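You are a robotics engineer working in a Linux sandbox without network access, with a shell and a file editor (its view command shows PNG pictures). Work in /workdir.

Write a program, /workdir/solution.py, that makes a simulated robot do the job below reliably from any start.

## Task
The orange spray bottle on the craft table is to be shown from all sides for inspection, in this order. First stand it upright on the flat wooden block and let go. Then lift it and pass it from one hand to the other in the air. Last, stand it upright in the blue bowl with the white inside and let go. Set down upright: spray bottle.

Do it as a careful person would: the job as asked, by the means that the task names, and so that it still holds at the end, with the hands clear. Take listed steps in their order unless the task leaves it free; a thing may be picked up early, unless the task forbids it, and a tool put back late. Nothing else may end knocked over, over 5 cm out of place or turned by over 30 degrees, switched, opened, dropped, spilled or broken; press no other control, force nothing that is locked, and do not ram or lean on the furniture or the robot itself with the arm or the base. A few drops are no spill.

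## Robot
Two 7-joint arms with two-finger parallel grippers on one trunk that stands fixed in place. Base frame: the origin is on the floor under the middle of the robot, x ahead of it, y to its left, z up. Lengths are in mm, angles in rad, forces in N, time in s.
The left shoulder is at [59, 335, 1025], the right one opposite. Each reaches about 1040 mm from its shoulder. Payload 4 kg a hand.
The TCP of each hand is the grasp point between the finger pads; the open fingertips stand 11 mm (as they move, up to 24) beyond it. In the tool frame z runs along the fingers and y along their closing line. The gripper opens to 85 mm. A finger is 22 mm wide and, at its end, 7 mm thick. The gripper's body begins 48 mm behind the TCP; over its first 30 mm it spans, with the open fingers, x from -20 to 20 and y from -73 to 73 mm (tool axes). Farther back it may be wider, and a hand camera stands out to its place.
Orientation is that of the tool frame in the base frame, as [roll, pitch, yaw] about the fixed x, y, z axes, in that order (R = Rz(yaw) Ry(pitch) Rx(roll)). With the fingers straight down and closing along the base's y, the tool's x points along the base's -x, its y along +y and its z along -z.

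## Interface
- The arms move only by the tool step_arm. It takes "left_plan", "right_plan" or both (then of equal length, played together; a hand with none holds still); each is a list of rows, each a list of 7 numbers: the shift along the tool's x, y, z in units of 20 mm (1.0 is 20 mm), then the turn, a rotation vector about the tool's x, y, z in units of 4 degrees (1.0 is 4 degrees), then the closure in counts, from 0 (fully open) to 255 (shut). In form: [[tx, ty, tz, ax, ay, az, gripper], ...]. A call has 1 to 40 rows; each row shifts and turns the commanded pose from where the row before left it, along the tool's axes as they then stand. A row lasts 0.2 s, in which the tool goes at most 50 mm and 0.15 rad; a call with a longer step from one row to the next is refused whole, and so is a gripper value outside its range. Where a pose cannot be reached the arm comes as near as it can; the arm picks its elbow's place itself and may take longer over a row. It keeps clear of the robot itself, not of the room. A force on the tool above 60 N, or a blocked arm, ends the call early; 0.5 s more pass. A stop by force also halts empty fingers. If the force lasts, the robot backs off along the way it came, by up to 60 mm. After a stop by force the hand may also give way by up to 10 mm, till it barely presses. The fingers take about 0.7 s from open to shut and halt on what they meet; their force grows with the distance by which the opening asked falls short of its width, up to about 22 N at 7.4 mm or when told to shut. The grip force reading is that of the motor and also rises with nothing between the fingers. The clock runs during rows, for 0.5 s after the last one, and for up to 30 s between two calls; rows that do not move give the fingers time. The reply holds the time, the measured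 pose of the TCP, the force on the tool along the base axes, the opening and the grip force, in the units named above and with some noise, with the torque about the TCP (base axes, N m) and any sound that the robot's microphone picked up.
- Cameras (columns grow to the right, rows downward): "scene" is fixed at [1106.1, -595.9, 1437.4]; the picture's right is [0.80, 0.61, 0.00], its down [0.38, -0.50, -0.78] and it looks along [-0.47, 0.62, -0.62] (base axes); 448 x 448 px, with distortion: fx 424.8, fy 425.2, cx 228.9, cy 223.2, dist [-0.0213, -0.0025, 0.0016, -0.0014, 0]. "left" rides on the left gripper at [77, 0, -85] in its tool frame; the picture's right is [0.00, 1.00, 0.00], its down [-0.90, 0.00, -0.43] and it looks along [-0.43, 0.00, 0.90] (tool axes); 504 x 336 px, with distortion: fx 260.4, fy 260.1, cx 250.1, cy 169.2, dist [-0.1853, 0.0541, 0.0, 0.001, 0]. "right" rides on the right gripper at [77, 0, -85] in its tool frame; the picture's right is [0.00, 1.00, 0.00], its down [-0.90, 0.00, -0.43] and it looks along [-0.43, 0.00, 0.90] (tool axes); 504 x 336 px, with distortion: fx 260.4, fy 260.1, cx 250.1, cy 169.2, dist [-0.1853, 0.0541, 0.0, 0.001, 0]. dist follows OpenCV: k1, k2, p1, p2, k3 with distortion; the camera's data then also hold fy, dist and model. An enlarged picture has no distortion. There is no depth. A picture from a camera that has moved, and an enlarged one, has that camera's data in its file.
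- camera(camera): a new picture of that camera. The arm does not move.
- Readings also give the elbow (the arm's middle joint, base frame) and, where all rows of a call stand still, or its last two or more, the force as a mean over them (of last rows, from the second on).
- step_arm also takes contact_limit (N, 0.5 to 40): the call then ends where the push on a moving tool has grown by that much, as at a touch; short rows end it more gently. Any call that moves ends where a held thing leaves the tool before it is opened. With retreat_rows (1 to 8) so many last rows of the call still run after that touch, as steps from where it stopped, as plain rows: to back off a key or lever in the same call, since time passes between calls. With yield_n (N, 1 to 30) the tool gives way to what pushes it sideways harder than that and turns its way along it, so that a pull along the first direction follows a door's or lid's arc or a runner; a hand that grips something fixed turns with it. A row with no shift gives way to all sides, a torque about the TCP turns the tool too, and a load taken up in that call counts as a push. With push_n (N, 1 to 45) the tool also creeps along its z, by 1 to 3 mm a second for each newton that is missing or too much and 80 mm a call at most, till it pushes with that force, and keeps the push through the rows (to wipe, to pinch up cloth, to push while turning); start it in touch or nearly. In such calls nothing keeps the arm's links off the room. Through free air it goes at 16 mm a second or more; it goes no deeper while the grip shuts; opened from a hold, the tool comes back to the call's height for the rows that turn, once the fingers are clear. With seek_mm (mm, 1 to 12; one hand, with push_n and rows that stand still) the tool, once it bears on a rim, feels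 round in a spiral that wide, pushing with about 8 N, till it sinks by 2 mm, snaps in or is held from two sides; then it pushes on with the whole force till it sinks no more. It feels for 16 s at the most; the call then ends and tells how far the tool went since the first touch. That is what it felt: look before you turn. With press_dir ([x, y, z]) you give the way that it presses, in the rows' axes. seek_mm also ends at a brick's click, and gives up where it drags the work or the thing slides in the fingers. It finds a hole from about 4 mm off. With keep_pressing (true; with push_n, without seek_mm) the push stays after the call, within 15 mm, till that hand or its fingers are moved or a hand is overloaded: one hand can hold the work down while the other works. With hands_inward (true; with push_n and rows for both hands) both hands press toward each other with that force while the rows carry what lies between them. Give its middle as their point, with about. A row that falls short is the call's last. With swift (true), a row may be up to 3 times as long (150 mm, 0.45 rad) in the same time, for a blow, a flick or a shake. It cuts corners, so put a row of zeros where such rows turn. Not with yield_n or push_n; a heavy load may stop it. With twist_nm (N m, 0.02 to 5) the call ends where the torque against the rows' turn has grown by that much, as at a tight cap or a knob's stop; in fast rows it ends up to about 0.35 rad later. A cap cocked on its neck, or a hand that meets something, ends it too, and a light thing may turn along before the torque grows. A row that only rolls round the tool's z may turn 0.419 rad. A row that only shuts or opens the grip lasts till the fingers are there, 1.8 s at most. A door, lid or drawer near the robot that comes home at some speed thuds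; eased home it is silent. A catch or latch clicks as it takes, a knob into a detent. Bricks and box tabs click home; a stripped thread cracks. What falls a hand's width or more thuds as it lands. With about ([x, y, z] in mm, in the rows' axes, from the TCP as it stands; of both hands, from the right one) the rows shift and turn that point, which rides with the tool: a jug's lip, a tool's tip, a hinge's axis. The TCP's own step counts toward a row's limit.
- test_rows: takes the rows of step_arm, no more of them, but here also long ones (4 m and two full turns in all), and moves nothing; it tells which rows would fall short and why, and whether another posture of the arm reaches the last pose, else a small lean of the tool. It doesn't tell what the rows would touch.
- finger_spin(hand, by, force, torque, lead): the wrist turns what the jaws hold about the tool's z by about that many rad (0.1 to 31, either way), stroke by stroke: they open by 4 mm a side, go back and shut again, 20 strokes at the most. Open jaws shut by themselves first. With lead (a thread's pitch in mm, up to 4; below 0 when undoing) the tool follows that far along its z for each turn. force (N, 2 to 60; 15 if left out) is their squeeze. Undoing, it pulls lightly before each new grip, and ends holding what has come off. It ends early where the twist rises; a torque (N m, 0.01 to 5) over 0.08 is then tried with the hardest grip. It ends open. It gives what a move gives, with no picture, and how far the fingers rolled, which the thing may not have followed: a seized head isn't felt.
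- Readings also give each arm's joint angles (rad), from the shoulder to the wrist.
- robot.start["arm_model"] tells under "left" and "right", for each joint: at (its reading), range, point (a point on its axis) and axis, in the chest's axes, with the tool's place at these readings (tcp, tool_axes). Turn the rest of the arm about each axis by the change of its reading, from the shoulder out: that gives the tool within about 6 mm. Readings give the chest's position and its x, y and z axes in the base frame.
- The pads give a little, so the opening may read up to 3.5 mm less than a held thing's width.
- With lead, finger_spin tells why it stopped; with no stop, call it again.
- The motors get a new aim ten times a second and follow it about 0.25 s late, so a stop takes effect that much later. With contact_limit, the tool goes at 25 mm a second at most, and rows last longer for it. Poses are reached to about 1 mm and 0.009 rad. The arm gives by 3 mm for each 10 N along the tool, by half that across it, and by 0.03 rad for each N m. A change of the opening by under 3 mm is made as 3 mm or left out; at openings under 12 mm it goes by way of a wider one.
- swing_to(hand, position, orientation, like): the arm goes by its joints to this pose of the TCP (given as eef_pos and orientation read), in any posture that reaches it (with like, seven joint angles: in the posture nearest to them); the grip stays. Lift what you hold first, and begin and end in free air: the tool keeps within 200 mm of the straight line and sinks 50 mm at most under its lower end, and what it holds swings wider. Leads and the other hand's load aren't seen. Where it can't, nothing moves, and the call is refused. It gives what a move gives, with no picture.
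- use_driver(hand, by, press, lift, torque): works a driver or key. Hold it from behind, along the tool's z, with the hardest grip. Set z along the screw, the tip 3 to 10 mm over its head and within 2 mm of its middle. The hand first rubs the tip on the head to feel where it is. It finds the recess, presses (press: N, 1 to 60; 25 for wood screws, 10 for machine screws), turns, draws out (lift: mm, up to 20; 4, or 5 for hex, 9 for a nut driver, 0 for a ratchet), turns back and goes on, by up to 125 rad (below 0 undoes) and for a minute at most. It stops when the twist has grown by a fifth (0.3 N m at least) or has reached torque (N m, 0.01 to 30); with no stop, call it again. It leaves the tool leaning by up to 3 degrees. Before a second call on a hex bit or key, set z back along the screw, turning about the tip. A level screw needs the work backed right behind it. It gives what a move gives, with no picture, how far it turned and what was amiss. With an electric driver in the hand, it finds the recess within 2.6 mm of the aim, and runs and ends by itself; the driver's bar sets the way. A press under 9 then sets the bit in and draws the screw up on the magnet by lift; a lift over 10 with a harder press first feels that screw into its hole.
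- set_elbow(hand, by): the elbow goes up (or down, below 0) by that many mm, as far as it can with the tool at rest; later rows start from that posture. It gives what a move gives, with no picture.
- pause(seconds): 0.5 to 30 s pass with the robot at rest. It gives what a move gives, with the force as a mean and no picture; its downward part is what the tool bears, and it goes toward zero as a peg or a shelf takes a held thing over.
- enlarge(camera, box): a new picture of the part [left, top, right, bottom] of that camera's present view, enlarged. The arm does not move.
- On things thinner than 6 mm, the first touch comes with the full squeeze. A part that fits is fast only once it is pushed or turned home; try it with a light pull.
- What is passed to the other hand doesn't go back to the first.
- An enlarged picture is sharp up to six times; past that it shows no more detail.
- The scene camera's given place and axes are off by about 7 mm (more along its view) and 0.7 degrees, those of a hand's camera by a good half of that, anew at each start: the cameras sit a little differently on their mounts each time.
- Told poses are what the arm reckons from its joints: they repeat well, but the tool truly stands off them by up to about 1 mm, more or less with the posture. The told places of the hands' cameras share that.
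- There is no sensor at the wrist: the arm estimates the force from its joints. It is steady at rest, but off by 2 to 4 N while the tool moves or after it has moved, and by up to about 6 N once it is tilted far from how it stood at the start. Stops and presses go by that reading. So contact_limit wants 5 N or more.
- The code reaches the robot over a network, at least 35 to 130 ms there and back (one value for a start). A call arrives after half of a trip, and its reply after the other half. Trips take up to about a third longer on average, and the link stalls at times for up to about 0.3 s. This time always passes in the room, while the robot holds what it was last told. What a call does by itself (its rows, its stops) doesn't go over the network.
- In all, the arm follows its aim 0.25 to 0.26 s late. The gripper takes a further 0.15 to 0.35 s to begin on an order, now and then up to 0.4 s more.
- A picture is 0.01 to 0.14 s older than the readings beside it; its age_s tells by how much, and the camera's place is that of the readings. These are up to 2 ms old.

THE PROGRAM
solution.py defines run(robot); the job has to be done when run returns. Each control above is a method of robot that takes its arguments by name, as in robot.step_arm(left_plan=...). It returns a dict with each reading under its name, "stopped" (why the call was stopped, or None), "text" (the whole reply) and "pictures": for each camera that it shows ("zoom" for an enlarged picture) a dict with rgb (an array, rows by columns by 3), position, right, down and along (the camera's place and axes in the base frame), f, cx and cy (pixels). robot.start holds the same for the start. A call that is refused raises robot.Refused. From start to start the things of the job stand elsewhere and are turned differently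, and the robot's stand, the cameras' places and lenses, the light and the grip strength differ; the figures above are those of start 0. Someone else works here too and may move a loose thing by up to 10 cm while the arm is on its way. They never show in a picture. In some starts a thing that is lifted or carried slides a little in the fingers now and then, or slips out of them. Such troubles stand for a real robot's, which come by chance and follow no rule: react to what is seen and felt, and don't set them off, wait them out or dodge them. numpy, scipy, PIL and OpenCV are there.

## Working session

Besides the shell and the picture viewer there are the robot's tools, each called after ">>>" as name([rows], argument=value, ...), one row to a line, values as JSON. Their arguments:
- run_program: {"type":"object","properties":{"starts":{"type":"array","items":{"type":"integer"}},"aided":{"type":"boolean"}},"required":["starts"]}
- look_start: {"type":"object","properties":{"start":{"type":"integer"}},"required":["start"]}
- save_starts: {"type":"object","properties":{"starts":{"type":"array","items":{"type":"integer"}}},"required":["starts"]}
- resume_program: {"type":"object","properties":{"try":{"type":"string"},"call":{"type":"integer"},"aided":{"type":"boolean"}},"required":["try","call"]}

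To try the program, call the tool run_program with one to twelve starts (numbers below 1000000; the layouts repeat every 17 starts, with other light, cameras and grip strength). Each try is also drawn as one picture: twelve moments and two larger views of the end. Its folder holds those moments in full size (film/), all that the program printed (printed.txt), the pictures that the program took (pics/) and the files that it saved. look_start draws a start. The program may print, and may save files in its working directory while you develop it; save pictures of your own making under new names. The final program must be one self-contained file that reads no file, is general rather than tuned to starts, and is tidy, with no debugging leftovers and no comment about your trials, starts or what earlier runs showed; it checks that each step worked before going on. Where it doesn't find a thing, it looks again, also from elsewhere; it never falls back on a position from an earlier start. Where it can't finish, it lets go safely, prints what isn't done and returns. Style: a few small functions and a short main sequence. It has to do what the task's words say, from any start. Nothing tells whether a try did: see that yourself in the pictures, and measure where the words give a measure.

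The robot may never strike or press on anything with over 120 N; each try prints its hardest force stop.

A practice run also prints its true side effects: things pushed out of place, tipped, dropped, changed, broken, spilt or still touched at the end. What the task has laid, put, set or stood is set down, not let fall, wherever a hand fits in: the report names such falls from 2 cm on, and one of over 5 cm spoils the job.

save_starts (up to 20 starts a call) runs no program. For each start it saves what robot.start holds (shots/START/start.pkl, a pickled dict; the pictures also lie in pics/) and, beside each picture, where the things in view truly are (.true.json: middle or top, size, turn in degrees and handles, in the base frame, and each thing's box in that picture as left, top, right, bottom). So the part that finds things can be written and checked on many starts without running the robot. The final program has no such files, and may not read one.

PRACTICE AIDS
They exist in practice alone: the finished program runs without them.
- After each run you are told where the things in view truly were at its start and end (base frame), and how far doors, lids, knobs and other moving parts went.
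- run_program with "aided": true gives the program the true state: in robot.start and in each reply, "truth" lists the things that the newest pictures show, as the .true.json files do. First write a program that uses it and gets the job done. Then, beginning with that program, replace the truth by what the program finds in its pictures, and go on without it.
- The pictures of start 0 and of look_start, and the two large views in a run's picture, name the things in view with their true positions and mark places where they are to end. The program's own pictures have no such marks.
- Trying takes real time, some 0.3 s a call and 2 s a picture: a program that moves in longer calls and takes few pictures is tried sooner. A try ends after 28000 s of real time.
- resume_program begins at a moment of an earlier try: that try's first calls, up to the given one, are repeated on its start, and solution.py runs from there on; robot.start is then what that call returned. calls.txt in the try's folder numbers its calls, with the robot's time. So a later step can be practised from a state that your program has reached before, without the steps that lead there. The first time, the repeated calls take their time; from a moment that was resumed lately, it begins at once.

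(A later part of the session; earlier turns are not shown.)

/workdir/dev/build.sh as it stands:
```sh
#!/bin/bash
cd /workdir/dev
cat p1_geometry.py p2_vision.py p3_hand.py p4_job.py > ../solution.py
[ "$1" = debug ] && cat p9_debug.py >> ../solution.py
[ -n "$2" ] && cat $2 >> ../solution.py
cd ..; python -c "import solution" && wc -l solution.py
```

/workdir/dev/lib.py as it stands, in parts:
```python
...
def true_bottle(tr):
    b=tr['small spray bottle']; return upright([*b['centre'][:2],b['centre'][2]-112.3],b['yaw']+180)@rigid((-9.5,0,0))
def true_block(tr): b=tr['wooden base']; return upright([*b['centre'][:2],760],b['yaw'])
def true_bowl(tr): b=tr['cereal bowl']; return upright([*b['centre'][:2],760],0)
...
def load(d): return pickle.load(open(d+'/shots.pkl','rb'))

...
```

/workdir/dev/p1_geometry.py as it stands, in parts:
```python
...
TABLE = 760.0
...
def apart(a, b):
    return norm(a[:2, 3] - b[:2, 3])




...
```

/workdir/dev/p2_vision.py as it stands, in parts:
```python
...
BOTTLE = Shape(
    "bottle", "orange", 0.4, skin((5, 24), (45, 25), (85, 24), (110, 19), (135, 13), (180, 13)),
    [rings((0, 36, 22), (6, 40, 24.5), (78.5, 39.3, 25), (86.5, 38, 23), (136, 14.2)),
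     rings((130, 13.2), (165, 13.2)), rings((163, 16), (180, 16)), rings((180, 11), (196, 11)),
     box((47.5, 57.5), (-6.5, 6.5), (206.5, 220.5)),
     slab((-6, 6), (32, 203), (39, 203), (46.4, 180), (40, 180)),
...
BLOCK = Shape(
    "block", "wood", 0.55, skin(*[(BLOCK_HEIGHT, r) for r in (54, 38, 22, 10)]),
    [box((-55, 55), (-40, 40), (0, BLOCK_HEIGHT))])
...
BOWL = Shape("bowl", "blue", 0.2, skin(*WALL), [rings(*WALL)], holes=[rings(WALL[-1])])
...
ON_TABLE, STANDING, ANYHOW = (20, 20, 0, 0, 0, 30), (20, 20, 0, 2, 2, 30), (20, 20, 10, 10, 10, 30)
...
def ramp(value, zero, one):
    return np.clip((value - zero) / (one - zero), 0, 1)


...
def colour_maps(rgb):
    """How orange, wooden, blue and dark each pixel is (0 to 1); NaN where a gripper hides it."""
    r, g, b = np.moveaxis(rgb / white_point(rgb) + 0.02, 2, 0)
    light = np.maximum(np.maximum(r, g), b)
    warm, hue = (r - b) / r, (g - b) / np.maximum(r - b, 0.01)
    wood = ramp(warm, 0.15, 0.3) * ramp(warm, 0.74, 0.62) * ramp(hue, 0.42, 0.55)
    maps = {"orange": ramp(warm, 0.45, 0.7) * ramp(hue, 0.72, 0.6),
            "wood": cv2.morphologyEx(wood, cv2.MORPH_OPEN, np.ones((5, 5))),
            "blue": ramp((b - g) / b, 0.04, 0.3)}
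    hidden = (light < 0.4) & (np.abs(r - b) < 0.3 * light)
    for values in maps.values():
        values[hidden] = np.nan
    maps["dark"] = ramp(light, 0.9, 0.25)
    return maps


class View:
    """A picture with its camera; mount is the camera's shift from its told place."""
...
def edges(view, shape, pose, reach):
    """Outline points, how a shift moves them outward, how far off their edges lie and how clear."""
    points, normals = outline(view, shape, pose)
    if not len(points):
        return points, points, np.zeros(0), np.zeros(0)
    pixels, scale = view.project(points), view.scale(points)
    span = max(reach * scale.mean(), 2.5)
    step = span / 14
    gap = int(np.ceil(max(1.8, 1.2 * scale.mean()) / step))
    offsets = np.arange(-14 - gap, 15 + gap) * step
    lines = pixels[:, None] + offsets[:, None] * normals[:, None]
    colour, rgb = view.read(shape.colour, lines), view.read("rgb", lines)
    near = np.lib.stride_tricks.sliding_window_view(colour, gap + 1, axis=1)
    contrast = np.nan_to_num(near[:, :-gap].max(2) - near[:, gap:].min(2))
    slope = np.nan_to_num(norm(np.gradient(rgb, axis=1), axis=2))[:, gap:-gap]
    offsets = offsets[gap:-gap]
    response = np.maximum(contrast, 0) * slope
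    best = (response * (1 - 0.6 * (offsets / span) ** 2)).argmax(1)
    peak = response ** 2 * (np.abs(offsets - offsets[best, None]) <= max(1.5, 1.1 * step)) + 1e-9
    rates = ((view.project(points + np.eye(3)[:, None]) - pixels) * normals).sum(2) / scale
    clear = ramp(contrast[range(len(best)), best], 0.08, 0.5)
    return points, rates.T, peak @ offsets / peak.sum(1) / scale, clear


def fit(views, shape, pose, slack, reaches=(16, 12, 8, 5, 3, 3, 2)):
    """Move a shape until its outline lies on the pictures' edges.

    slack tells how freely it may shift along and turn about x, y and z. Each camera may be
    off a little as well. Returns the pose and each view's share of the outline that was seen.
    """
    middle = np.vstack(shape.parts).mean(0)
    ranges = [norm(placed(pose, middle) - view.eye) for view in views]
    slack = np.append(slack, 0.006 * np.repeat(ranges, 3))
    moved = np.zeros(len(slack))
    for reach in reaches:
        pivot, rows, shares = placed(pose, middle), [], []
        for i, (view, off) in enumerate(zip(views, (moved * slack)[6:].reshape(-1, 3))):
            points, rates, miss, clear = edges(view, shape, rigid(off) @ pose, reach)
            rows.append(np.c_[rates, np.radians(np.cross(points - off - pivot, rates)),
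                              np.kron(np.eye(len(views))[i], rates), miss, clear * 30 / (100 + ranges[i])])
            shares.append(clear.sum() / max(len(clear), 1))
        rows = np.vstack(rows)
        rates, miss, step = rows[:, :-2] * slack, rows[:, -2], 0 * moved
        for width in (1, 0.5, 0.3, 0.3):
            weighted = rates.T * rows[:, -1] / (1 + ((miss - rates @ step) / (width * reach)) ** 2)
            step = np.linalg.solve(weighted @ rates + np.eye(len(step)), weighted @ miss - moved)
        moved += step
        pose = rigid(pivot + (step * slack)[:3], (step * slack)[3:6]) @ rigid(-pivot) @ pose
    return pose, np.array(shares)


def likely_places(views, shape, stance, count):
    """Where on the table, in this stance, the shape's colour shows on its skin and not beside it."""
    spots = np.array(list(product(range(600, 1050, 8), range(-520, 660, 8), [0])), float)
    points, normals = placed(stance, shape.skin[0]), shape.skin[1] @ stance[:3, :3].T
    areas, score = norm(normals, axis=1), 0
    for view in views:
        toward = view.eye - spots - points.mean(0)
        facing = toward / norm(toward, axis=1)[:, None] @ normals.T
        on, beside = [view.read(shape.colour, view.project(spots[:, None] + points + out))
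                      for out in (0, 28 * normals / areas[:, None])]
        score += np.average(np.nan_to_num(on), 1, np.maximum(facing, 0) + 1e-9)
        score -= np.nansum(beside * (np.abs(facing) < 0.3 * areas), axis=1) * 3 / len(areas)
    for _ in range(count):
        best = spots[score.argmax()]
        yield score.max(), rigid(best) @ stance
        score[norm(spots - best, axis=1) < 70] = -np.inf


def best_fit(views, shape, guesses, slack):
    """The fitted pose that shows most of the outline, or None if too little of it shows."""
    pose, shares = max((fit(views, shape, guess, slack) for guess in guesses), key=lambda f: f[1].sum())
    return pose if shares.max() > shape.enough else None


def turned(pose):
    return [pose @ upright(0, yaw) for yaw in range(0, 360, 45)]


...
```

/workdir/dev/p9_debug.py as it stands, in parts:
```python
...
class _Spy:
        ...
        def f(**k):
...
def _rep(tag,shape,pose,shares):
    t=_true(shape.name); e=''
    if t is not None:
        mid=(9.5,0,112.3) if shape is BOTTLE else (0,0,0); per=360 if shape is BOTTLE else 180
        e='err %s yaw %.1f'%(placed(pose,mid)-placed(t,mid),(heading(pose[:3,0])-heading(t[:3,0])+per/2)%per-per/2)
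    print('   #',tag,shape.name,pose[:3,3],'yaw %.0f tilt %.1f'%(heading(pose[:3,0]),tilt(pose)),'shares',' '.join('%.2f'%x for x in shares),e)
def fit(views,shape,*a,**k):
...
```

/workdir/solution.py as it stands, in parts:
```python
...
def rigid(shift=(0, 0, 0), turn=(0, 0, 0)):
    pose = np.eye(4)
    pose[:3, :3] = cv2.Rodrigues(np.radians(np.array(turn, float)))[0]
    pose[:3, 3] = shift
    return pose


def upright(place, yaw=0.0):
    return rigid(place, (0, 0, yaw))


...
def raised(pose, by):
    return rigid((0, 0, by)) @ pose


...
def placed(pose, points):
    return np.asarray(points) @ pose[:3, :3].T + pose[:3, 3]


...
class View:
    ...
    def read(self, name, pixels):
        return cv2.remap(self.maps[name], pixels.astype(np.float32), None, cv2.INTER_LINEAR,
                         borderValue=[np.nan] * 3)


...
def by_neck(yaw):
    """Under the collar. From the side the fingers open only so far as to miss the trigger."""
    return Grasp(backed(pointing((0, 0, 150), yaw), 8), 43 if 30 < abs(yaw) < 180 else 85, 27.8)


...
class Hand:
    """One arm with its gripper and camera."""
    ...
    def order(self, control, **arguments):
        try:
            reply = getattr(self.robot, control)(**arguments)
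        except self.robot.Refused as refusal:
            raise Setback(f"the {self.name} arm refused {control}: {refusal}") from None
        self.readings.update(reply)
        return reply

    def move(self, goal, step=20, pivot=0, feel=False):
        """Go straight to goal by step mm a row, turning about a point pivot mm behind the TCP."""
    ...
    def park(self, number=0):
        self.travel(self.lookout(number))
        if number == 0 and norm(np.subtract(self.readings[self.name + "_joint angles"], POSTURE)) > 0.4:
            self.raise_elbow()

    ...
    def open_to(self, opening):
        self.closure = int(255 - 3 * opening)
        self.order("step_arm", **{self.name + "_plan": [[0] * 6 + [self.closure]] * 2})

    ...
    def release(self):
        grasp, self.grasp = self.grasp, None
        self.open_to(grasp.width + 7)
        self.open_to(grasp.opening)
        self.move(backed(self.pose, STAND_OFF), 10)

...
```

```bash
cd /workdir; f() { sed 's/  */ /g;s/\. / /g;s/\.0\b//g' | cut -c1-$1; }; for s in 2 3 13; do grep -E '#|lower/release/move' runs/012_start$s/printed.txt | grep -A7 'set_down\*' | f 200; echo; done;  tail -9 runs/012_start14/printed.txt | f 200; grep -A22 'set_down\* bowl' runs/012_start16/printed.txt | grep -v travel | head -42| f 200
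```

```text
 # set_down* block [914.7 36 760 ] yaw -34 tilt 0 shares 0.62 err [1.7 1 0 ] yaw -1.2
 # set_down bottle [917.2 39.6 798.9] yaw -154 tilt 0.7 shares 0.80 err [-0.2 0.4 -0.9] yaw 0.4
31 set_down/lower/release/move r 69.2 [816 -15 922.] op 85.2 F [ 2 -2 1.] el [ 454 -455 947.] q [-0.3 1.8 -1.5 1.6 0.3 -0.8 1.5] B [906, 30, 886] 26 0 
 # search* bottle [917.5 34.4 760 ] yaw -152 tilt 0 shares 0.82 0.90 err [ 3.1 -0.1 -13.7] yaw 1.9
 # search* block [1057.3 366.5 760 ] yaw 71 tilt 0 shares 0.99 0.00 err [144.3 331.5 0 ] yaw -75.7
 # search* bowl [772.4 325.4 760 ] yaw 43 tilt 0 shares 0.44 0.33 err [1.4 0.4 0 ] yaw 5.1
 # measure_bottle* bottle [914.3 33.9 768.7] yaw -155 tilt 0.8 shares 0.62 0.97 err [ 0.2 -1.6 -5 ] yaw -1.2
 # measure_bottle bottle [916.6 34.3 760 ] yaw -156 tilt 1 shares 0.59 0.97 err [ 2.4 -1.5 -13.7] yaw -1.7

 # set_down* block [ 756.9 -275.5 760 ] yaw 43 tilt 0 shares 0.72 err [ 0.9 -0.5 0 ] yaw -0.3
 # set_down bottle [ 760.8 -268.6 799.1] yaw 23 tilt 0.2 shares 0.79 err [0.1 1.9 0.4] yaw 1.2
29 set_down/lower/release/move r 61.5 [ 657 -319 926.] op 85.3 F [ 0 -2 -4.] el [ 388 -482 1240.] q [-0.4 1 -0.1 2.2 0.8 -1.6 0.1] B [765, -274, 886] -158 0 
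 # search* bottle [ 763.7 -269.2 760 ] yaw 23 tilt 0 shares 0.77 0.89 err [ 7.4 8.5 -13.7] yaw 1.1
 # search* block [1056.9 660.7 760 ] yaw 41 tilt 0 shares 0.96 0.00 err [300.9 935.7 0 ] yaw -1.5
 # search* bowl [833.5 124.3 760 ] yaw -92 tilt 0 shares 0.42 0.40 err [4.5 4.3 0 ] yaw -82
 # measure_bottle* bottle [ 759.6 -275.5 771.7] yaw 22 tilt 0.4 shares 0.76 0.93 err [ 3.2 2.8 -2 ] yaw -0.3
 # measure_bottle bottle [ 763.7 -272.3 760 ] yaw 19 tilt 0.8 shares 0.73 0.93 err [ 7 6.2 -13.7] yaw -3.3

 # set_down* block [ 720.4 -319.5 760 ] yaw 92 tilt 0 shares 0.67 err [-1.6 -1.5 0 ] yaw -0.2
 # set_down bottle [ 720.3 -314.1 799.8] yaw 52 tilt 0.2 shares 0.79 err [-1.8 2 2.2] yaw 2.9
29 set_down/lower/release/move r 59.9 [ 622 -361 926.] op 85.2 F [4 1 3.] el [ 357 -544 1232.] q [-0.6 1.1 -0.2 2.3 0.9 -1.6 0.2] B [729, -314, 886] -131 0 
 # search* bottle [ 726.5 -316.4 760 ] yaw 47 tilt 0 shares 0.75 0.92 err [ 3.9 4.6 -13.7] yaw -1.7
 # search* block [1078.3 321.2 760 ] yaw 85 tilt 0 shares 0.75 0.00 err [356.3 639.2 0 ] yaw -7.2
 # search* bowl [868.6 248.1 760 ] yaw 135 tilt 0 shares 0.47 0.37 err [-0.4 0.1 0 ] yaw -38.3
 # measure_bottle* bottle [ 721.7 -321.5 773.2] yaw 48 tilt 0.1 shares 0.70 0.96 err [-0.7 -0.3 -0.5] yaw -1
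 # measure_bottle bottle [ 725.5 -317.8 760 ] yaw 48 tilt 0.2 shares 0.72 0.96 err [ 3 2.9 -13.7] yaw -1.4

17 take_for/take/grip/move r 44.3 [889 -94 911.] op 85.1 F [1 2 1.] el [ 401 -87 1069.] q [ 0.6 1.5 0.1 0.6 -1.4 -1.2 1 ] B [888, -94, 872] -31 0 
18 take_for/take/grip/open_to r 46.3 [889 -94 911.] op 28.1 F [1 1 1.] el [ 401 -87 1069.] q [ 0.6 1.5 0.1 0.6 -1.4 -1.2 1 ] B [888, -93, 872] -31 0 
19 set_down/carry r 50.5 [889 -93 911.] op 28.1 F [1 2 4.] el [ 451 -192 952.] q [ 0.4 1.8 -1.6 0.6 0.1 -1.5 1.4] B [888, -93, 872] -31 0 
20 set_down/carry/move r 52.4 [886 -95 916.] op 28.1 F [ 1 2 -3.] el [ 455 -199 961.] q [ 0.3 1.7 -1.6 0.7 0.1 -1.6 1.5] B [884, -95, 878] -31 2 STOP stopped in row 4 (right hand): the arm was blocked
 !!SETBACK the right arm fell short (stopped in row 4 (right hand): the arm was blocked; the commanded pose is now the measured one)
the right arm fell short (stopped in row 4 (right hand): the arm was blocked; the commanded pose is now the measured one)
Not done: standing the bottle on the block, passing it to the other hand, standing it in the bowl
END done 0 real 50 cpu 5
 
 # set_down* bowl [824.3 296.9 760 ] yaw -108 tilt 0 shares 0.44 err [2.3 1.9 0 ] yaw -43.7
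 # set_down bottle [822.8 298.8 853.8] yaw 162 tilt 0.3 shares 0.56 err [1 0.2 1.1] yaw -6.7
73 set_down/lower/move l 161.1 [ 819 298 1004.] op 27.5 F [ 1 3 -1.] el [ 376 450 1275.] q [-0.3 0.9 -0.3 1.8 0.5 -1.1 0 ] B [814, 299, 965] -11 0 
74 set_down/lower/move l 162.9 [820 299 933.] op 27.5 F [ 1 1 -2.] el [ 411 457 1218.] q [-0.3 1.1 -0.3 1.7 0.5 -1.2 0.1] B [814, 299, 893] -11 0 
75 set_down/lower/move l 165.2 [819 299 923.] op 27.5 F [-2 2 3.] el [ 416 458 1209.] q [-0.3 1.1 -0.3 1.7 0.5 -1.2 0.1] B [814, 299, 883] -11 0 
76 set_down/lower/release/open_to l 167.8 [819 299 922.] op 34.8 F [ 1 2 -0.] el [ 416 458 1209.] q [-0.3 1.1 -0.3 1.7 0.5 -1.2 0.1] B [814, 297, 883] -11 0 
77 set_down/lower/release/open_to l 169.4 [819 300 922.] op 85.3 F [ 1 2 -0.] el [ 416 458 1209.] q [-0.3 1.1 -0.3 1.7 0.5 -1.2 0.1] B [811, 282, 883] -11 9 
78 set_down/lower/release/move l 172 [724 329 917.] op 85.3 F [ 1 3 -1.] el [ 394 494 1221.] q [-0.4 1.1 -0.3 2 0.6 -1.4 0.2] B [809, 279, 882] -13 11 
 # search* bottle [821.8 275.9 760 ] yaw -173 tilt 0 shares 0.55 0.64 err [ 3.4 -4.2 -9.7] yaw 19.7
 # search* block [ 888.9 -211.5 760 ] yaw 25 tilt 0 shares 0.97 0.91 err [3.9 3.5 0 ] yaw 0.9
 # search* bowl [824.9 295.4 760 ] yaw -131 tilt 0 shares 0.33 0.36 err [2.9 0.4 0 ] yaw -66.5
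 # measure_bottle* bottle [823.9 297.5 771.1] yaw 168 tilt 10.6 shares 0.72 0.72 err [ 0.5 0.5 -0.5] yaw 1.2
89 take_for/take/open_to l 194.1 [ 711 294 1088.] op 85.3 F [ 0 2 -1.] el [ 285 411 1371.] q [-0.3 0.6 -0.3 2.2 0.3 -1.1 0.3] B [809, 279, 882] -13 11 
 # measure_bottle* bottle [823.7 296.5 771.4] yaw 169 tilt 10.5 shares 0.72 0.55 err [ 0.3 -0.4 -0.3] yaw 1.6
92 take_for/take/move l 197.4 [711 292 918.] op 85.3 F [ 1 2 -0.] el [ 419 430 1220.] q [-0.3 1.1 -0.2 2.1 0.3 -1.6 0.4] B [809, 279, 882] -13 11 
 # measure_bottle* bottle [829.4 296 771.2] yaw 168 tilt 10.5 shares 0.72 0.74 err [ 5.6 -0.7 -0.5] yaw 0.9
95 take_for/take/move l 199.9 [740 287 918.] op 85.3 F [ 1 2 -1.] el [ 421 426 1218.] q [-0.2 1.1 -0.2 2 0.3 -1.5 0.4] B [809, 279, 882] -13 11 
--
 # set_down* bowl [822.7 296.5 760 ] yaw -130 tilt 0 shares 0.44 err [0.7 1.5 0 ] yaw -66.3
 # set_down bottle [820.9 295.3 853.6] yaw 170 tilt 0.2 shares 0.57 err [ 1.1 -1 1.9] yaw 0.5
103 set_down/lower/move l 215.5 [ 820 298 1003.] op 28.1 F [ 1 2 -6.] el [ 382 428 1277.] q [-0.3 0.9 -0.3 1.8 0.3 -1.1 0.2] B [813, 299, 964] -11 0 
104 set_down/lower/move l 217.3 [819 298 933.] op 28.1 F [ 1 2 -6.] el [ 417 432 1223.] q [-0.3 1.1 -0.3 1.8 0.3 -1.2 0.2] B [812, 299, 893] -11 0 
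105 set_down/lower/move l 219.8 [820 297 923.] op 28.1 F [ 0 2 -3.] el [ 423 435 1210.] q [-0.3 1.1 -0.3 1.8 0.3 -1.2 0.2] B [813, 298, 883] -11 0 STOP stopped in row 8 (left hand): the force on the t
106 set_down/lower/release/open_to l 221.6 [819 297 922.] op 34.8 F [ 1 2 -3.] el [ 422 435 1212.] q [-0.3 1.1 -0.3 1.8 0.3 -1.2 0.2] B [813, 301, 883] -11 2 
107 set_down/lower/release/open_to l 223.5 [819 296 922.] op 85.3 F [ 0 1 -6.] el [ 422 435 1212.] q [-0.3 1.1 -0.3 1.8 0.3 -1.2 0.2] B [812, 317, 886] 8 9 
 !!MOVED cereal bowl [822, 295, 794] [811, 296, 795]
108 set_down/lower/release/move l 226.3 [721 315 922.] op 85.3 F [ 2 2 -4.] el [ 407 458 1224.] q [-0.3 1.1 -0.3 2.1 0.4 -1.5 0.3] B [746, 325, 874] 48 34 
 !!MOVED cereal bowl [810, 296, 794] [791, 309, 794]
 # search NONE bottle [1040.3 166.7 760 ] yaw -101 tilt 0 shares 0.21 0.28 err [ 465.5 -366.7 -155.7] yaw 52.1
 # search* block [ 889.1 -211.6 760 ] yaw 27 tilt 0 shares 0.85 0.90 err [4.1 3.4 0 ] yaw 3.2
 # search* bowl [794.1 315.7 760 ] yaw -49 tilt 0 shares 0.47 0.01 err [3.1 6.7 0 ] yaw 13.4
 # search* bottle [1030.4 85.9 760 ] yaw -15 tilt 0 shares 0.27 0.47 err [ 399.6 -146.5 -147.7] yaw 107.5
 # measure_bottle* bottle [1035.7 87.5 755.8] yaw -174 tilt 5.2 shares 0.19 0.47 err [ 372 -136.2 -151.1] yaw -51
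 # measure_bottle bottle [1032.2 87.5 760 ] yaw -175 tilt 5.4 shares 0.20 0.47 err [ 368.1 -135.9 -146.9] yaw -51.6
 !!SETBACK the bottle is out of reach
```

View /workdir/runs/012_start16/film.png

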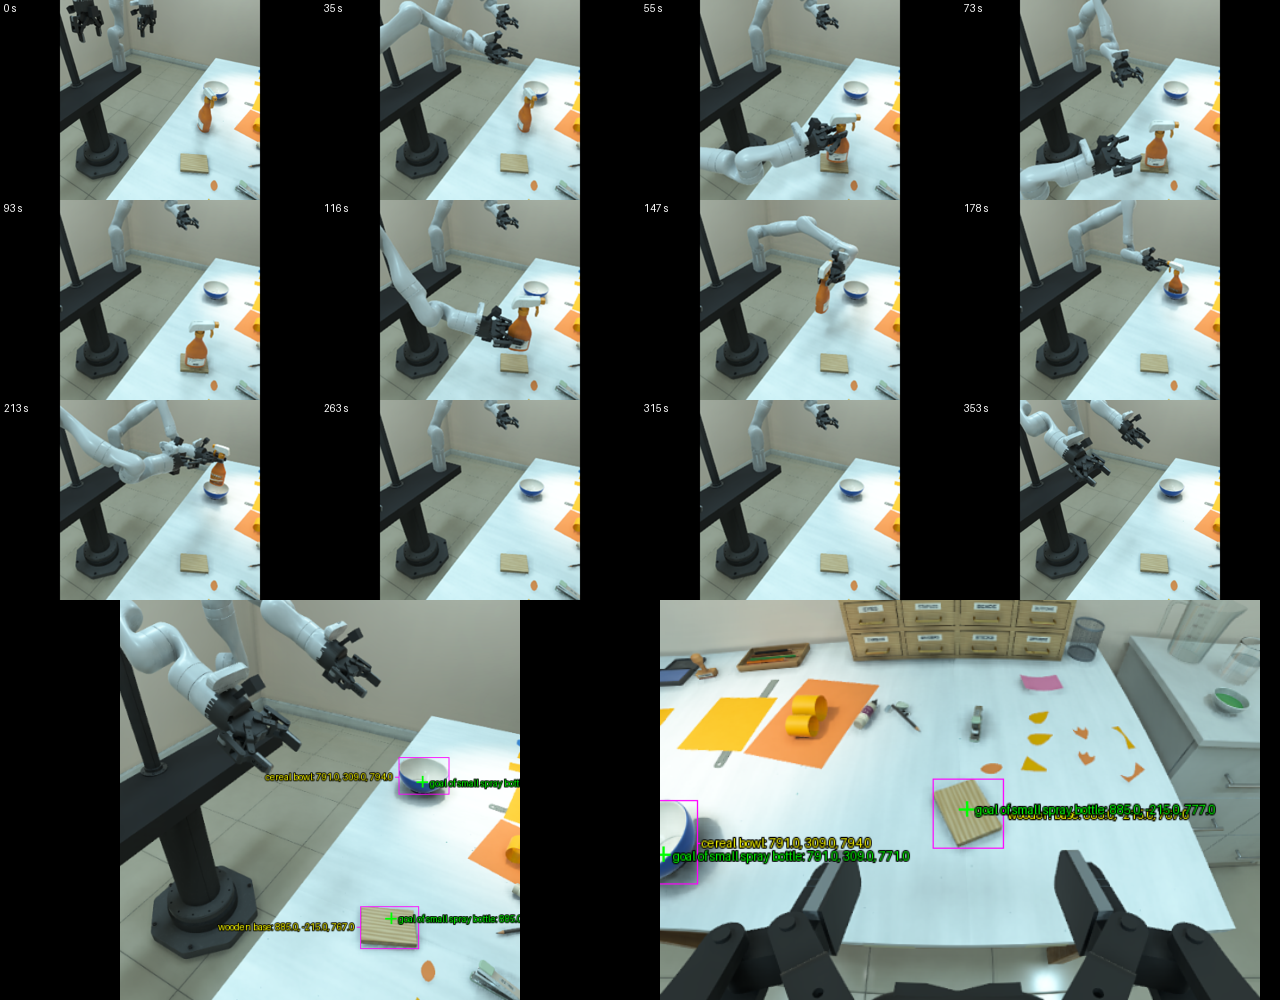

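```bash
cd /workdir; sed -n 70,75p runs/012_start16/calls.txt | cut -c1-120; cat > dev/x_bowl.py <<'E'

def tr(h,name): return [t for t in h.readings['truth'] if t['name']==name][0]
def trial(h,G,yaw,dx,dy,press=None,opening=70):
    W=tr(h,'cereal bowl'); st=upright((*W['centre'][:2],771),yaw)@rigid((dx,dy,0))
    h.move(raised(h.pose,20),10); h.move(raised(st,16)@G.tool,10)
    b=tr(h,'small spray bottle'); B=upright([*b['centre'][:2],b['centre'][2]-112.3],b['yaw']+180)@rigid((-9.5,0,0))
    tool=st@inv(B)@h.pose; t0=b['tilt']
    h.move(raised(tool,12),4)
    h.move(raised(tool,-4),2,feel=True)
    if press: h.move(raised(h.pose,-press),1,feel=False)
    b1=tr(h,'small spray bottle'); F=h.readings['left_contact_force'][2]
    h.grasp=None; h.open_to(35); b2=tr(h,'small spray bottle'); h.open_to(opening); b3=tr(h,'small spray bottle'); h.order('pause',seconds=2.5); b4=tr(h,'small spray bottle')
    loc=lambda b: np.round(placed(inv(upright((*W['centre'][:2],771+112.3),yaw)@rigid((9.5,0,0))),b['centre']))
    print('yaw',yaw,'rel',(yaw-W['yaw'])%180,'d',dx,dy,'t0',t0,'down',loc(b1),b1['tilt'],'F',F,'| tilts',b2['tilt'],b3['tilt'],b4['tilt'],'end',loc(b4),'dyaw',(b4['yaw']-yaw)%360-180,flush=True)
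    for w in (50,38): h.open_to(w)
    h.open_to(17); h.grasp=G
def run(robot):
    robot.start['pictures']=robot.camera(camera='left')['pictures']
    r=robot.camera(camera='right'); h=Hand(robot,'left',dict(robot.start)); h.closure=204
    h.order('pause',seconds=.5); G=h.grasp=by_neck(180)
    try:
        for a in TRIALS: trial(h,G,*a)
    finally: print(' '*3000)
E
dev/build.sh no x_bowl.py; echo "TRIALS=[(y,0,0) for y in range(140,200,3)]" >> solution.py
```

```text
70 158.8 s step_arm
71 160.1 s step_arm
72 160.2 s enlarge
73 161.1 s step_arm
74 162.9 s step_arm
75 165.2 s step_arm
697 solution.py
```

>>> resume_program(try="012_start16", call=73, aided=true)

```text
start 16: the program ran to its end; ended at 513 s after 203 calls; force stops 0; side effects: spray is still touched; picture: runs/013_start16/film.png
truly, at the start (base frame, mm): small spray bottle middle [855.0, 0.0, 872.0], turned 132.0 degrees; wooden base middle [885.0, -215.0, 767.0], turned -156.0 degrees; cereal bowl middle [822.0, 295.0, 794.0], turned 116.0 degrees
truly, at the end (base frame, mm): small spray bottle middle [813.0, 292.0, 883.0], turned 17.0 degrees; wooden base middle [885.0, -215.0, 767.0], turned -156.0 degrees; cereal bowl middle [822.0, 295.0, 794.0], turned 116.0 degrees; small spray bottle trigger middle [783.0, 281.0, 950.0], turned to -0.0 degrees (shut 0.0, open 20.0); small paper ring middle [1091.0, 134.0, 781.0], its own corners [[1097.0, 106.0, 762.0], [1084.0, 107.0, 760.0], [1089.0, 161.0, 760.0], [1102.0, 160.0, 762.0]], 34% lying open; yellow paper sheet middle [1148.0, 363.0, 760.0], its own corners [[1060.0, 467.0, 760.0], [1044.0, 278.0, 760.0], [1233.0, 261.0, 760.0], [1254.0, 446.0, 760.0]], 100% lying open; steel ruler middle [1158.0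, 311.0, 760.0], turned 177.0 degrees; large paper ring middle [1144.0, 130.0, 786.0], its own corners [[1149.0, 101.0, 762.0], [1136.0, 103.0, 760.0], [1142.0, 159.0, 760.0], [1156.0, 157.0, 762.0]], 33% lying open; orange paper sheet middle [1150.0, 133.0, 760.0], its own corners [[1038.0, 271.0, 760.0], [987.0, 68.0, 760.0], [1262.0, -6.0, 760.0], [1311.0, 201.0, 760.0]], 100% lying open
truly, parts that move: small spray bottle trigger turns from 0 (shut) to 20 (open) degrees: -0 at the start, -0 to -0 on the way, -0 at the end; stapler top turns from -9 (shut) to -140 (open) degrees: -8.8 at the start, -8.8 to -8.8 on the way, -8.8 at the end; staple magazine turns from -7 (shut) to 2 (open) degrees: -6.6 at the start, -6.6 to -6.6 on the way, -6.6 at the end
```

```bash
cd /workdir; cat runs/013*/printed.txt | sed 's/  */ /g'
```

```text
yaw 140 rel 24.0 d 0 0 t0 0 down [-0. -0. -0.] 0 F -2.9 | tilts 2 7 7 end [ 2. -17. 1.] dyaw 3.0
yaw 143 rel 27.0 d 0 0 t0 0 down [-1. 0. -0.] 0 F -2.5 | tilts 1 6 6 end [ 2. 13. 1.] dyaw -9.0
yaw 146 rel 30.0 d 0 0 t0 2 down [-2. -1. -0.] 1 F -5.0 | tilts 3 8 7 end [ 3. -16. -0.] dyaw 5.0
yaw 149 rel 33.0 d 0 0 t0 1 down [-1. -1. -0.] 1 F -3.7 | tilts 2 8 8 end [ 0. 13. -1.] dyaw -1.0
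yaw 152 rel 36.0 d 0 0 t0 1 down [-1. 1. -0.] 1 F -3.4 | tilts 3 3 3 end [-2. 4. -0.] dyaw 1.0
yaw 155 rel 39.0 d 0 0 t0 1 down [-2. 0. -0.] 1 F -3.3 | tilts 2 3 3 end [-2. 2. -0.] dyaw 0.0
yaw 158 rel 42.0 d 0 0 t0 1 down [-1. 0. -0.] 1 F -2.9 | tilts 2 2 2 end [-1. 2. -0.] dyaw 0.0
yaw 161 rel 45.0 d 0 0 t0 1 down [-1. -0. -0.] 1 F -2.7 | tilts 2 8 7 end [ 2. 13. -0.] dyaw 1.0
yaw 164 rel 48.0 d 0 0 t0 0 down [-0. 1. -0.] 1 F 0.0 | tilts 1 1 1 end [ 0. -1. -0.] dyaw 0.0
yaw 167 rel 51.0 d 0 0 t0 0 down [-0. 0. -0.] 0 F -3.8 | tilts 2 7 7 end [ 2. -16. 1.] dyaw 3.0
yaw 170 rel 54.0 d 0 0 t0 0 down [-0. -0. -0.] 0 F -2.0 | tilts 2 7 7 end [ 4. 14. -0.] dyaw -9.0
yaw 173 rel 57.0 d 0 0 t0 1 down [-0. 0. -0.] 1 F -5.1 | tilts 2 7 7 end [ 4. -15. 1.] dyaw 3.0
yaw 176 rel 60.0 d 0 0 t0 2 down [ 0. 1. -0.] 2 F -4.3 | tilts 2 2 2 end [ 1. -2. -0.] dyaw -1.0
yaw 179 rel 63.0 d 0 0 t0 0 down [-0. -1. -0.] 1 F 0.0 | tilts 1 1 1 end [-0. -1. -0.] dyaw -3.0
yaw 182 rel 66.0 d 0 0 t0 0 down [-0. 1. -0.] 1 F -3.0 | tilts 2 7 7 end [ 3. 17. -0.] dyaw -1.0
yaw 185 rel 69.0 d 0 0 t0 2 down [ 0. -1. -0.] 1 F -5.3 | tilts 2 7 7 end [ 4. -14. -0.] dyaw 8.0
yaw 188 rel 72.0 d 0 0 t0 1 down [-0. 1. -0.] 1 F -2.9 | tilts 2 3 3 end [ 0. 5. -0.] dyaw 0.0
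yaw 191 rel 75.0 d 0 0 t0 1 down [-0. 0. -0.] 1 F -3.2 | tilts 2 4 4 end [-0. 5. -0.] dyaw 0.0
yaw 194 rel 78.0 d 0 0 t0 2 down [-0. 1. -0.] 1 F -2.8 | tilts 3 3 3 end [-1. 3. -0.] dyaw 0.0
yaw 197 rel 81.0 d 0 0 t0 1 down [-0. 0. -0.] 2 F -3.5 | tilts 3 3 3 end [ 1. 3. -0.] dyaw 0.0
 
```

```bash
cd /workdir; python - <<'E'
s=open('dev/x_bowl.py').read()
s=s.replace("h.grasp=None; h.open_to(35); b2=tr(h,'small spray bottle'); h.open_to(opening);","h.grasp=None; [h.open_to(w) for w in (31,35,40)]; b2=tr(h,'small spray bottle'); [h.open_to(w) for w in (46,53,60)];").replace("seconds=2.5","seconds=1")
s=s.replace("for w in (50,38): h.open_to(w)","h.open_to(40)")
s=s.replace("    finally: print","        h.release(); h.park()\n    finally: print")
open('dev/x_bowl.py','w').write(s)
E
dev/build.sh no x_bowl.py; echo "TRIALS=[(y,dx,dy) for dx,dy in ((0,0),(4,0),(-4,0),(0,3)) for y in range(143,191,3)]" >> solution.py
```

```text
698 solution.py
```

>>> resume_program(try="012_start16", call=73, aided=true)

```text
start 16: the program ran to its end; ended at 1491 s after 841 calls; force stops 0; side effects: spray is still touched; picture: runs/014_start16/film.png
truly, at the start (base frame, mm): small spray bottle middle [855.0, 0.0, 872.0], turned 132.0 degrees; wooden base middle [885.0, -215.0, 767.0], turned -156.0 degrees; cereal bowl middle [822.0, 295.0, 794.0], turned 116.0 degrees
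truly, at the end (base frame, mm): small spray bottle middle [575.0, 524.0, 1024.0], turned 32.0 degrees; wooden base middle [885.0, -215.0, 767.0], turned -156.0 degrees; cereal bowl middle [786.0, 292.0, 794.0], turned 117.0 degrees; small spray bottle trigger middle [541.0, 496.0, 1084.0], turned to -0.0 degrees (shut 0.0, open 20.0)
truly, parts that move: small spray bottle trigger turns from 0 (shut) to 20 (open) degrees: -0 at the start, -0 to 0.1 on the way, -0 at the end
```

```bash
cd /workdir; cat runs/014*/printed.txt | sed 's/  */ /g;s/^yaw [0-9]* //;s/\.0\b//g;s/-0\./0./g;s/\([0-9]\)\.\([] ]\)/\1\2/g;s/ F [-0-9.]*//;s/tilts//'
```

```text
rel 27 d 0 0 t0 0 down [-1 0 0] 0 |  3 6 6 end [ 1 -12 0] dyaw 1
rel 30 d 0 0 t0 1 down [ 0 -1 0] 1 |  2 2 2 end [ 0 2 0] dyaw -1
rel 33 d 0 0 t0 1 down [ 1 0 0] 1 |  2 2 2 end [ 0 -1 0] dyaw 0
rel 36 d 0 0 t0 1 down [ 1 0 0] 1 |  2 2 2 end [ 1 2 0] dyaw 1
rel 39 d 0 0 t0 0 down [-1 0 0] 0 |  1 1 1 end [ 0 0 0] dyaw 0
rel 42 d 0 0 t0 1 down [-1 -1 0] 1 |  1 1 1 end [-1 -1 0] dyaw 0
rel 45 d 0 0 t0 0 down [-1 0 0] 0 |  1 1 1 end [0 0 0] dyaw 0
rel 48 d 0 0 t0 1 down [0 0 0] 1 |  1 1 1 end [ 1 1 0] dyaw 0
rel 51 d 0 0 t0 1 down [0 0 0] 0 |  2 6 6 end [ 1 -10 0] dyaw 5
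rel 54 d 0 0 t0 1 down [0 1 0] 0 |  1 1 1 end [-1 2 0] dyaw 0
rel 57 d 0 0 t0 0 down [0 0 0] 1 |  1 1 1 end [ 1 -2 0] dyaw 0
rel 60 d 0 0 t0 0 down [0 0 0] 0 |  1 1 1 end [0 -1 0] dyaw -1
rel 63 d 0 0 t0 0 down [-1 0 0] 1 |  2 6 6 end [ 2 -11 0] dyaw 1
rel 66 d 0 0 t0 2 down [ 0 0 0] 1 |  1 1 1 end [ 0 -1 0] dyaw 0
rel 69 d 0 0 t0 2 down [ 1 0 0] 2 |  3 6 6 end [ 1 -11 -1] dyaw 0
rel 72 d 0 0 t0 1 down [0 0 0] 1 |  2 2 2 end [0 3 0] dyaw 0
rel 27 d 4 0 t0 1 down [ 2 0 0] 2 |  4 4 4 end [ 3 -6 -1] dyaw -1
rel 30 d 4 0 t0 1 down [ 3 0 2] 1 |  3 7 7 end [ 4 -10 -1] dyaw 5
rel 33 d 4 0 t0 2 down [ 2 0 0] 2 |  4 4 4 end [ 4 -6 -1] dyaw 0
rel 36 d 4 0 t0 3 down [ 3 0 -1] 3 |  4 4 4 end [ 3 0 -1] dyaw -1
rel 39 d 4 0 t0 3 down [ 3 1 -1] 4 |  5 5 5 end [ 4 -3 -1] dyaw 1
rel 42 d 4 0 t0 3 down [ 3 -1 -1] 4 |  4 4 4 end [ 3 0 -1] dyaw 0
rel 45 d 4 0 t0 4 down [ 3 0 -1] 4 |  5 5 5 end [ 3 -3 -1] dyaw -1
rel 48 d 4 0 t0 0 down [2 0 1] 1 |  3 6 6 end [ 4 -11 0] dyaw 3
rel 51 d 4 0 t0 2 down [ 3 0 0] 3 |  3 3 3 end [ 3 -2 -1] dyaw 0
rel 54 d 4 0 t0 3 down [ 4 0 0] 3 |  4 4 4 end [ 4 -4 -1] dyaw 0
rel 57 d 4 0 t0 4 down [ 4 1 -1] 4 |  6 6 6 end [ 4 -4 -1] dyaw 0
rel 60 d 4 0 t0 4 down [ 4 0 -1] 4 |  5 5 5 end [ 5 -3 -1] dyaw 0
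rel 63 d 4 0 t0 5 down [ 5 -1 -1] 5 |  5 5 5 end [ 5 -3 -1] dyaw -1
rel 66 d 4 0 t0 1 down [3 1 1] 2 |  3 6 6 end [ 5 10 0] dyaw -8
rel 69 d 4 0 t0 0 down [ 3 0 2] 1 |  2 6 6 end [ 1 -9 0] dyaw 1
rel 72 d 4 0 t0 0 down [2 0 1] 1 |  3 6 6 end [ 3 11 0] dyaw -3
rel 27 d -4 0 t0 2 down [-2 -1 3] 2 |  1 4 4 end [ 2 -12 1] dyaw 5
rel 30 d -4 0 t0 1 down [-3 -1 1] 1 |  2 5 5 end [ 0 -12 1] dyaw 2
rel 33 d -4 0 t0 2 down [-4 0 1] 1 |  2 5 5 end [ -1 -11 1] dyaw 2
rel 36 d -4 0 t0 1 down [-3 0 0] 1 |  2 1 1 end [-2 -1 0] dyaw -2
rel 39 d -4 0 t0 0 down [-3 0 1] 0 |  1 5 5 end [ -2 -12 1] dyaw 5
rel 42 d -4 0 t0 2 down [-4 -1 0] 2 |  2 2 2 end [-4 -1 0] dyaw 2
rel 45 d -4 0 t0 0 down [-3 0 1] 1 |  2 6 5 end [ -1 -12 1] dyaw 3
rel 48 d -4 0 t0 1 down [-3 0 2] 1 |  2 6 5 end [ -1 -12 1] dyaw 1
rel 51 d -4 0 t0 0 down [-4 0 3] 0 |  2 6 6 end [ -2 -11 1] dyaw 5
rel 54 d -4 0 t0 2 down [-3 0 0] 2 |  3 5 5 end [ -2 -11 1] dyaw 1
rel 57 d -4 0 t0 2 down [-4 1 0] 2 |  3 6 6 end [ -2 -11 1] dyaw 0
rel 60 d -4 0 t0 3 down [-5 0 1] 3 |  3 3 3 end [-5 2 0] dyaw 0
rel 63 d -4 0 t0 3 down [-5 0 0] 3 |  3 3 3 end [-4 2 0] dyaw 2
rel 66 d -4 0 t0 0 down [-3 0 1] 0 |  2 6 5 end [ -1 -12 1] dyaw 0
rel 69 d -4 0 t0 2 down [-3 1 0] 2 |  4 4 4 end [-4 5 0] dyaw 0
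rel 72 d -4 0 t0 3 down [-4 0 1] 3 |  5 7 7 end [-5 10 0] dyaw 0
rel 27 d 0 3 t0 5 down [-1 2 4] 4 |  2 6 6 end [ 1 14 1] dyaw -2
rel 30 d 0 3 t0 0 down [-1 2 0] 0 |  2 5 5 end [-1 -9 0] dyaw 0
rel 33 d 0 3 t0 1 down [-1 3 0] 1 |  2 5 5 end [0 -7 0] dyaw 0
rel 36 d 0 3 t0 1 down [-1 2 0] 1 |  2 3 3 end [ 0 -4 0] dyaw 0
rel 39 d 0 3 t0 1 down [0 2 0] 1 |  1 1 1 end [ 0 0 0] dyaw 0
rel 42 d 0 3 t0 1 down [ 0 3 0] 2 |  1 1 1 end [ 1 -1 0] dyaw 1
rel 45 d 0 3 t0 2 down [ 0 2 0] 2 |  2 2 2 end [ 0 2 0] dyaw 0
rel 48 d 0 3 t0 2 down [ 0 2 0] 2 |  2 2 2 end [ 0 2 0] dyaw 0
rel 51 d 0 3 t0 2 down [ 0 3 0] 2 |  1 2 2 end [ 0 -2 0] dyaw 0
rel 54 d 0 3 t0 2 down [ 0 3 0] 2 |  2 2 2 end [ 1 -1 0] dyaw 0
rel 57 d 0 3 t0 2 down [ 1 3 0] 2 |  2 3 3 end [ 1 -5 0] dyaw 0
rel 60 d 0 3 t0 2 down [ 0 3 0] 2 |  2 2 2 end [ 1 -2 0] dyaw 0
rel 63 d 0 3 t0 2 down [ 0 2 0] 2 |  2 2 2 end [ 1 1 0] dyaw 2
rel 66 d 0 3 t0 2 down [1 4 1] 2 |  1 3 3 end [ 0 -5 0] dyaw 1
rel 69 d 0 3 t0 2 down [1 3 1] 1 |  3 6 6 end [ 4 13 1] dyaw -6
rel 72 d 0 3 t0 0 down [-1 3 1] 0 |  2 5 6 end [ 2 14 1] dyaw -1
 
```

```bash
cd /workdir; python - <<'E'
s=open('dev/p2_vision.py').read()
s=s.replace('''    for values in maps.values():
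        values[hidden] = np.nan
''','''    behind_bottle = cv2.dilate(maps["orange"], np.ones((3, 3))) > 0.95
    maps["orange"][hidden] = maps["wood"][hidden | behind_bottle] = maps["blue"][hidden] = np.nan
''').replace("NaN where a gripper hides it.","NaN where it may be hidden.")
s=s.replace('''    clear = ramp(contrast[range(len(best)), best], 0.08, 0.5)
''','''    clear = ramp(contrast[range(len(best)), best], 0.08, 0.5)
    clear[np.isnan(colour).any(1) & (clear < 0.5)] = np.nan
''')
s=s.replace("pivot, rows, shares = placed(pose, middle), [], []","pivot, rows, seen = placed(pose, middle), [], []")
s=s.replace("            shares.append(clear.sum() / max(len(clear), 1))\n        rows = np.vstack(rows)","            seen.extend(clear)\n        rows = np.nan_to_num(np.vstack(rows))")
s=s.replace("    return pose, np.array(shares)","    return pose, np.nansum(seen) / max(np.isfinite(seen).sum(), 0.7 * len(seen) / len(views), 1)")
s=s.replace("Returns the pose and each view's share of the outline that was seen.","Returns the pose and the share of its unhidden outline that was seen.")
s=s.replace('''    pose, shares = max((fit(views, shape, guess, slack) for guess in guesses), key=lambda f: f[1].sum())
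    return pose if shares.max() > shape.enough else None''','''    pose, share = max((fit(views, shape, guess, slack) for guess in guesses), key=lambda f: f[1])
    return pose if share > shape.enough else None''')
s=s.replace("range(600, 1050, 8)","range(620, 1020, 8)")
open('dev/p2_vision.py','w').write(s)
s=open('dev/p9_debug.py').read()
s=s.replace("'shares',' '.join('%.2f'%x for x in shares)","'share %.2f'%shares")
open('dev/p9_debug.py','w').write(s)
E
cat > /tmp/s.py <<'E'
exec(open('/workdir/dev/lib.py').read())
R={}
for d in sorted(glob.glob('runs/012_*')):
    A=[s for s in load(d) if s['tag']=='survey/find/view'][:6]
    for i in range(0,len(A),2):
        S=A[i:i+2]; tr=S[-1]['truth']
        views=[View(s['pic'],s['mount']) for s in S]; out=d[9:].ljust(8)
        for sh,tp in ((BOTTLE,true_bottle(tr)),(BLOCK,true_block(tr)),(BOWL,true_bowl(tr))):
            out+=' |'
            for sc,p in likely_places(views,sh,upright((0,0,TABLE)),2):
                q,share=max((fit(views,sh,g,ON_TABLE) for g in turned(p)[::2]),key=lambda f:f[1])
                out+=' %.2f/%.2f(%3.0f)'%(sc,share,apart(q,tp))
        print(out)
E
python /tmp/s.py
```

```text
start1   | 1.51/0.88(  3) 0.72/0.47( 66) | 1.18/0.92(  5) 0.50/0.68( 12) | 1.11/0.31(  1) 0.34/0.31(  3)
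start1   | 1.26/0.74(  5) 0.90/0.37(124) | 0.73/0.32( 87) 0.49/0.14(284) | 1.45/0.37(  2) 0.20/0.37(  2)
start1   | 1.45/0.91(  8) 0.71/0.27( 78) | 0.80/0.35( 74) 0.42/0.20(235) | 0.87/0.29(  2) 0.14/0.29(  3)
start11  | 1.26/0.76(  3) 0.94/0.49( 69) | 1.80/0.95(  4) 0.62/0.72( 26) | 1.41/0.42(  2) 0.23/0.42(  2)
start11  | 1.60/0.91(  6) 0.92/0.54(112) | 0.95/0.38( 75) 0.42/0.12(315) | 1.38/0.41(  2) 0.21/0.41(  3)
start11  | 1.34/0.77(  1) 0.82/0.42( 66) | 1.40/0.95(  4) 0.43/0.57( 22) | 1.39/0.40(  2) 0.18/0.40(  3)
start13  | 1.35/0.80(  1) 0.74/0.54( 67) | 1.69/0.93(  2) 0.55/0.89(  8) | 1.56/0.41(  0) 0.24/0.08(100)
start13  | 1.65/0.85(  6) 0.88/0.58( 70) | 0.61/0.70(  3) 0.33/0.13(316) | 1.55/0.41(  1) 0.28/0.09(101)
start13  | 1.71/0.87(  6) 0.88/0.54( 66) | 0.64/0.81(  2) 0.30/0.50( 21) | 1.62/0.41(  1) 0.28/0.08(107)
start14  | 1.34/0.76(  6) 0.77/0.34( 75) | 1.73/0.94(  7) 0.57/0.22(293) | 1.49/0.40(  6) 0.18/0.40(  6)
start16  | 1.44/0.75(  3) 0.76/0.25(220) | 1.83/0.96(  6) 0.54/0.16( 78) | 1.45/0.37(  3) 0.26/0.37(  1)
start16  | 1.57/0.84( 11) 0.92/0.49( 56) | 0.65/0.62(  5) 0.43/0.22(334) | 1.52/0.39(  3) 0.29/0.39(  1)
start16  | 1.22/0.69(  4) 0.79/0.40(315) | 1.83/0.94(  5) 0.54/0.23( 66) | 1.51/0.35(  3) 0.26/0.35(  1)
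start2   | 1.53/0.78(  1) 0.71/0.35( 68) | 1.66/0.93(  2) 0.51/0.29( 71) | 1.31/0.37(  1) 0.43/0.37(  1)
start2   | 1.31/0.87(  3) 1.01/0.52( 83) | 0.63/0.30( 84) 0.46/0.14(278) | 1.47/0.38(  1) 0.33/0.38(  1)
start2   | 1.30/0.87(  3) 1.01/0.38(176) | 0.65/0.27( 64) 0.52/0.16(277) | 1.45/0.38(  1) 0.33/0.38(  1)
start3   | 1.33/0.79(  5) 0.73/0.43( 66) | 1.16/0.91(  7) 0.77/0.40(716) | 1.40/0.36(  3) 0.29/0.09(105)
start3   | 1.56/0.84( 11) 0.89/0.55( 85) | 0.68/0.34(730) 0.62/0.44(969) | 1.52/0.41(  4) 0.16/0.41(  2)
start3   | 1.56/0.84( 10) 0.90/0.50( 62) | 0.68/0.31(750) 0.67/0.43(969) | 1.50/0.42(  3) 0.16/0.42(  1)
start8   | 1.26/0.79(  2) 0.74/0.41( 66) | 1.75/0.81( 11) 0.51/0.37( 59) | 1.45/0.40(  2) 0.30/0.40(  4)
start8   | 1.58/0.84(  7) 0.89/0.54( 75) | 0.71/0.71(  5) 0.58/0.14(272) | 1.41/0.38(  2) 0.29/0.38(  4)
start8   | 1.28/0.63(  2) 0.89/0.44(111) | 1.82/0.93(  6) 0.61/0.16(270) | 1.45/0.38(  2) 0.28/0.38(  3)
```

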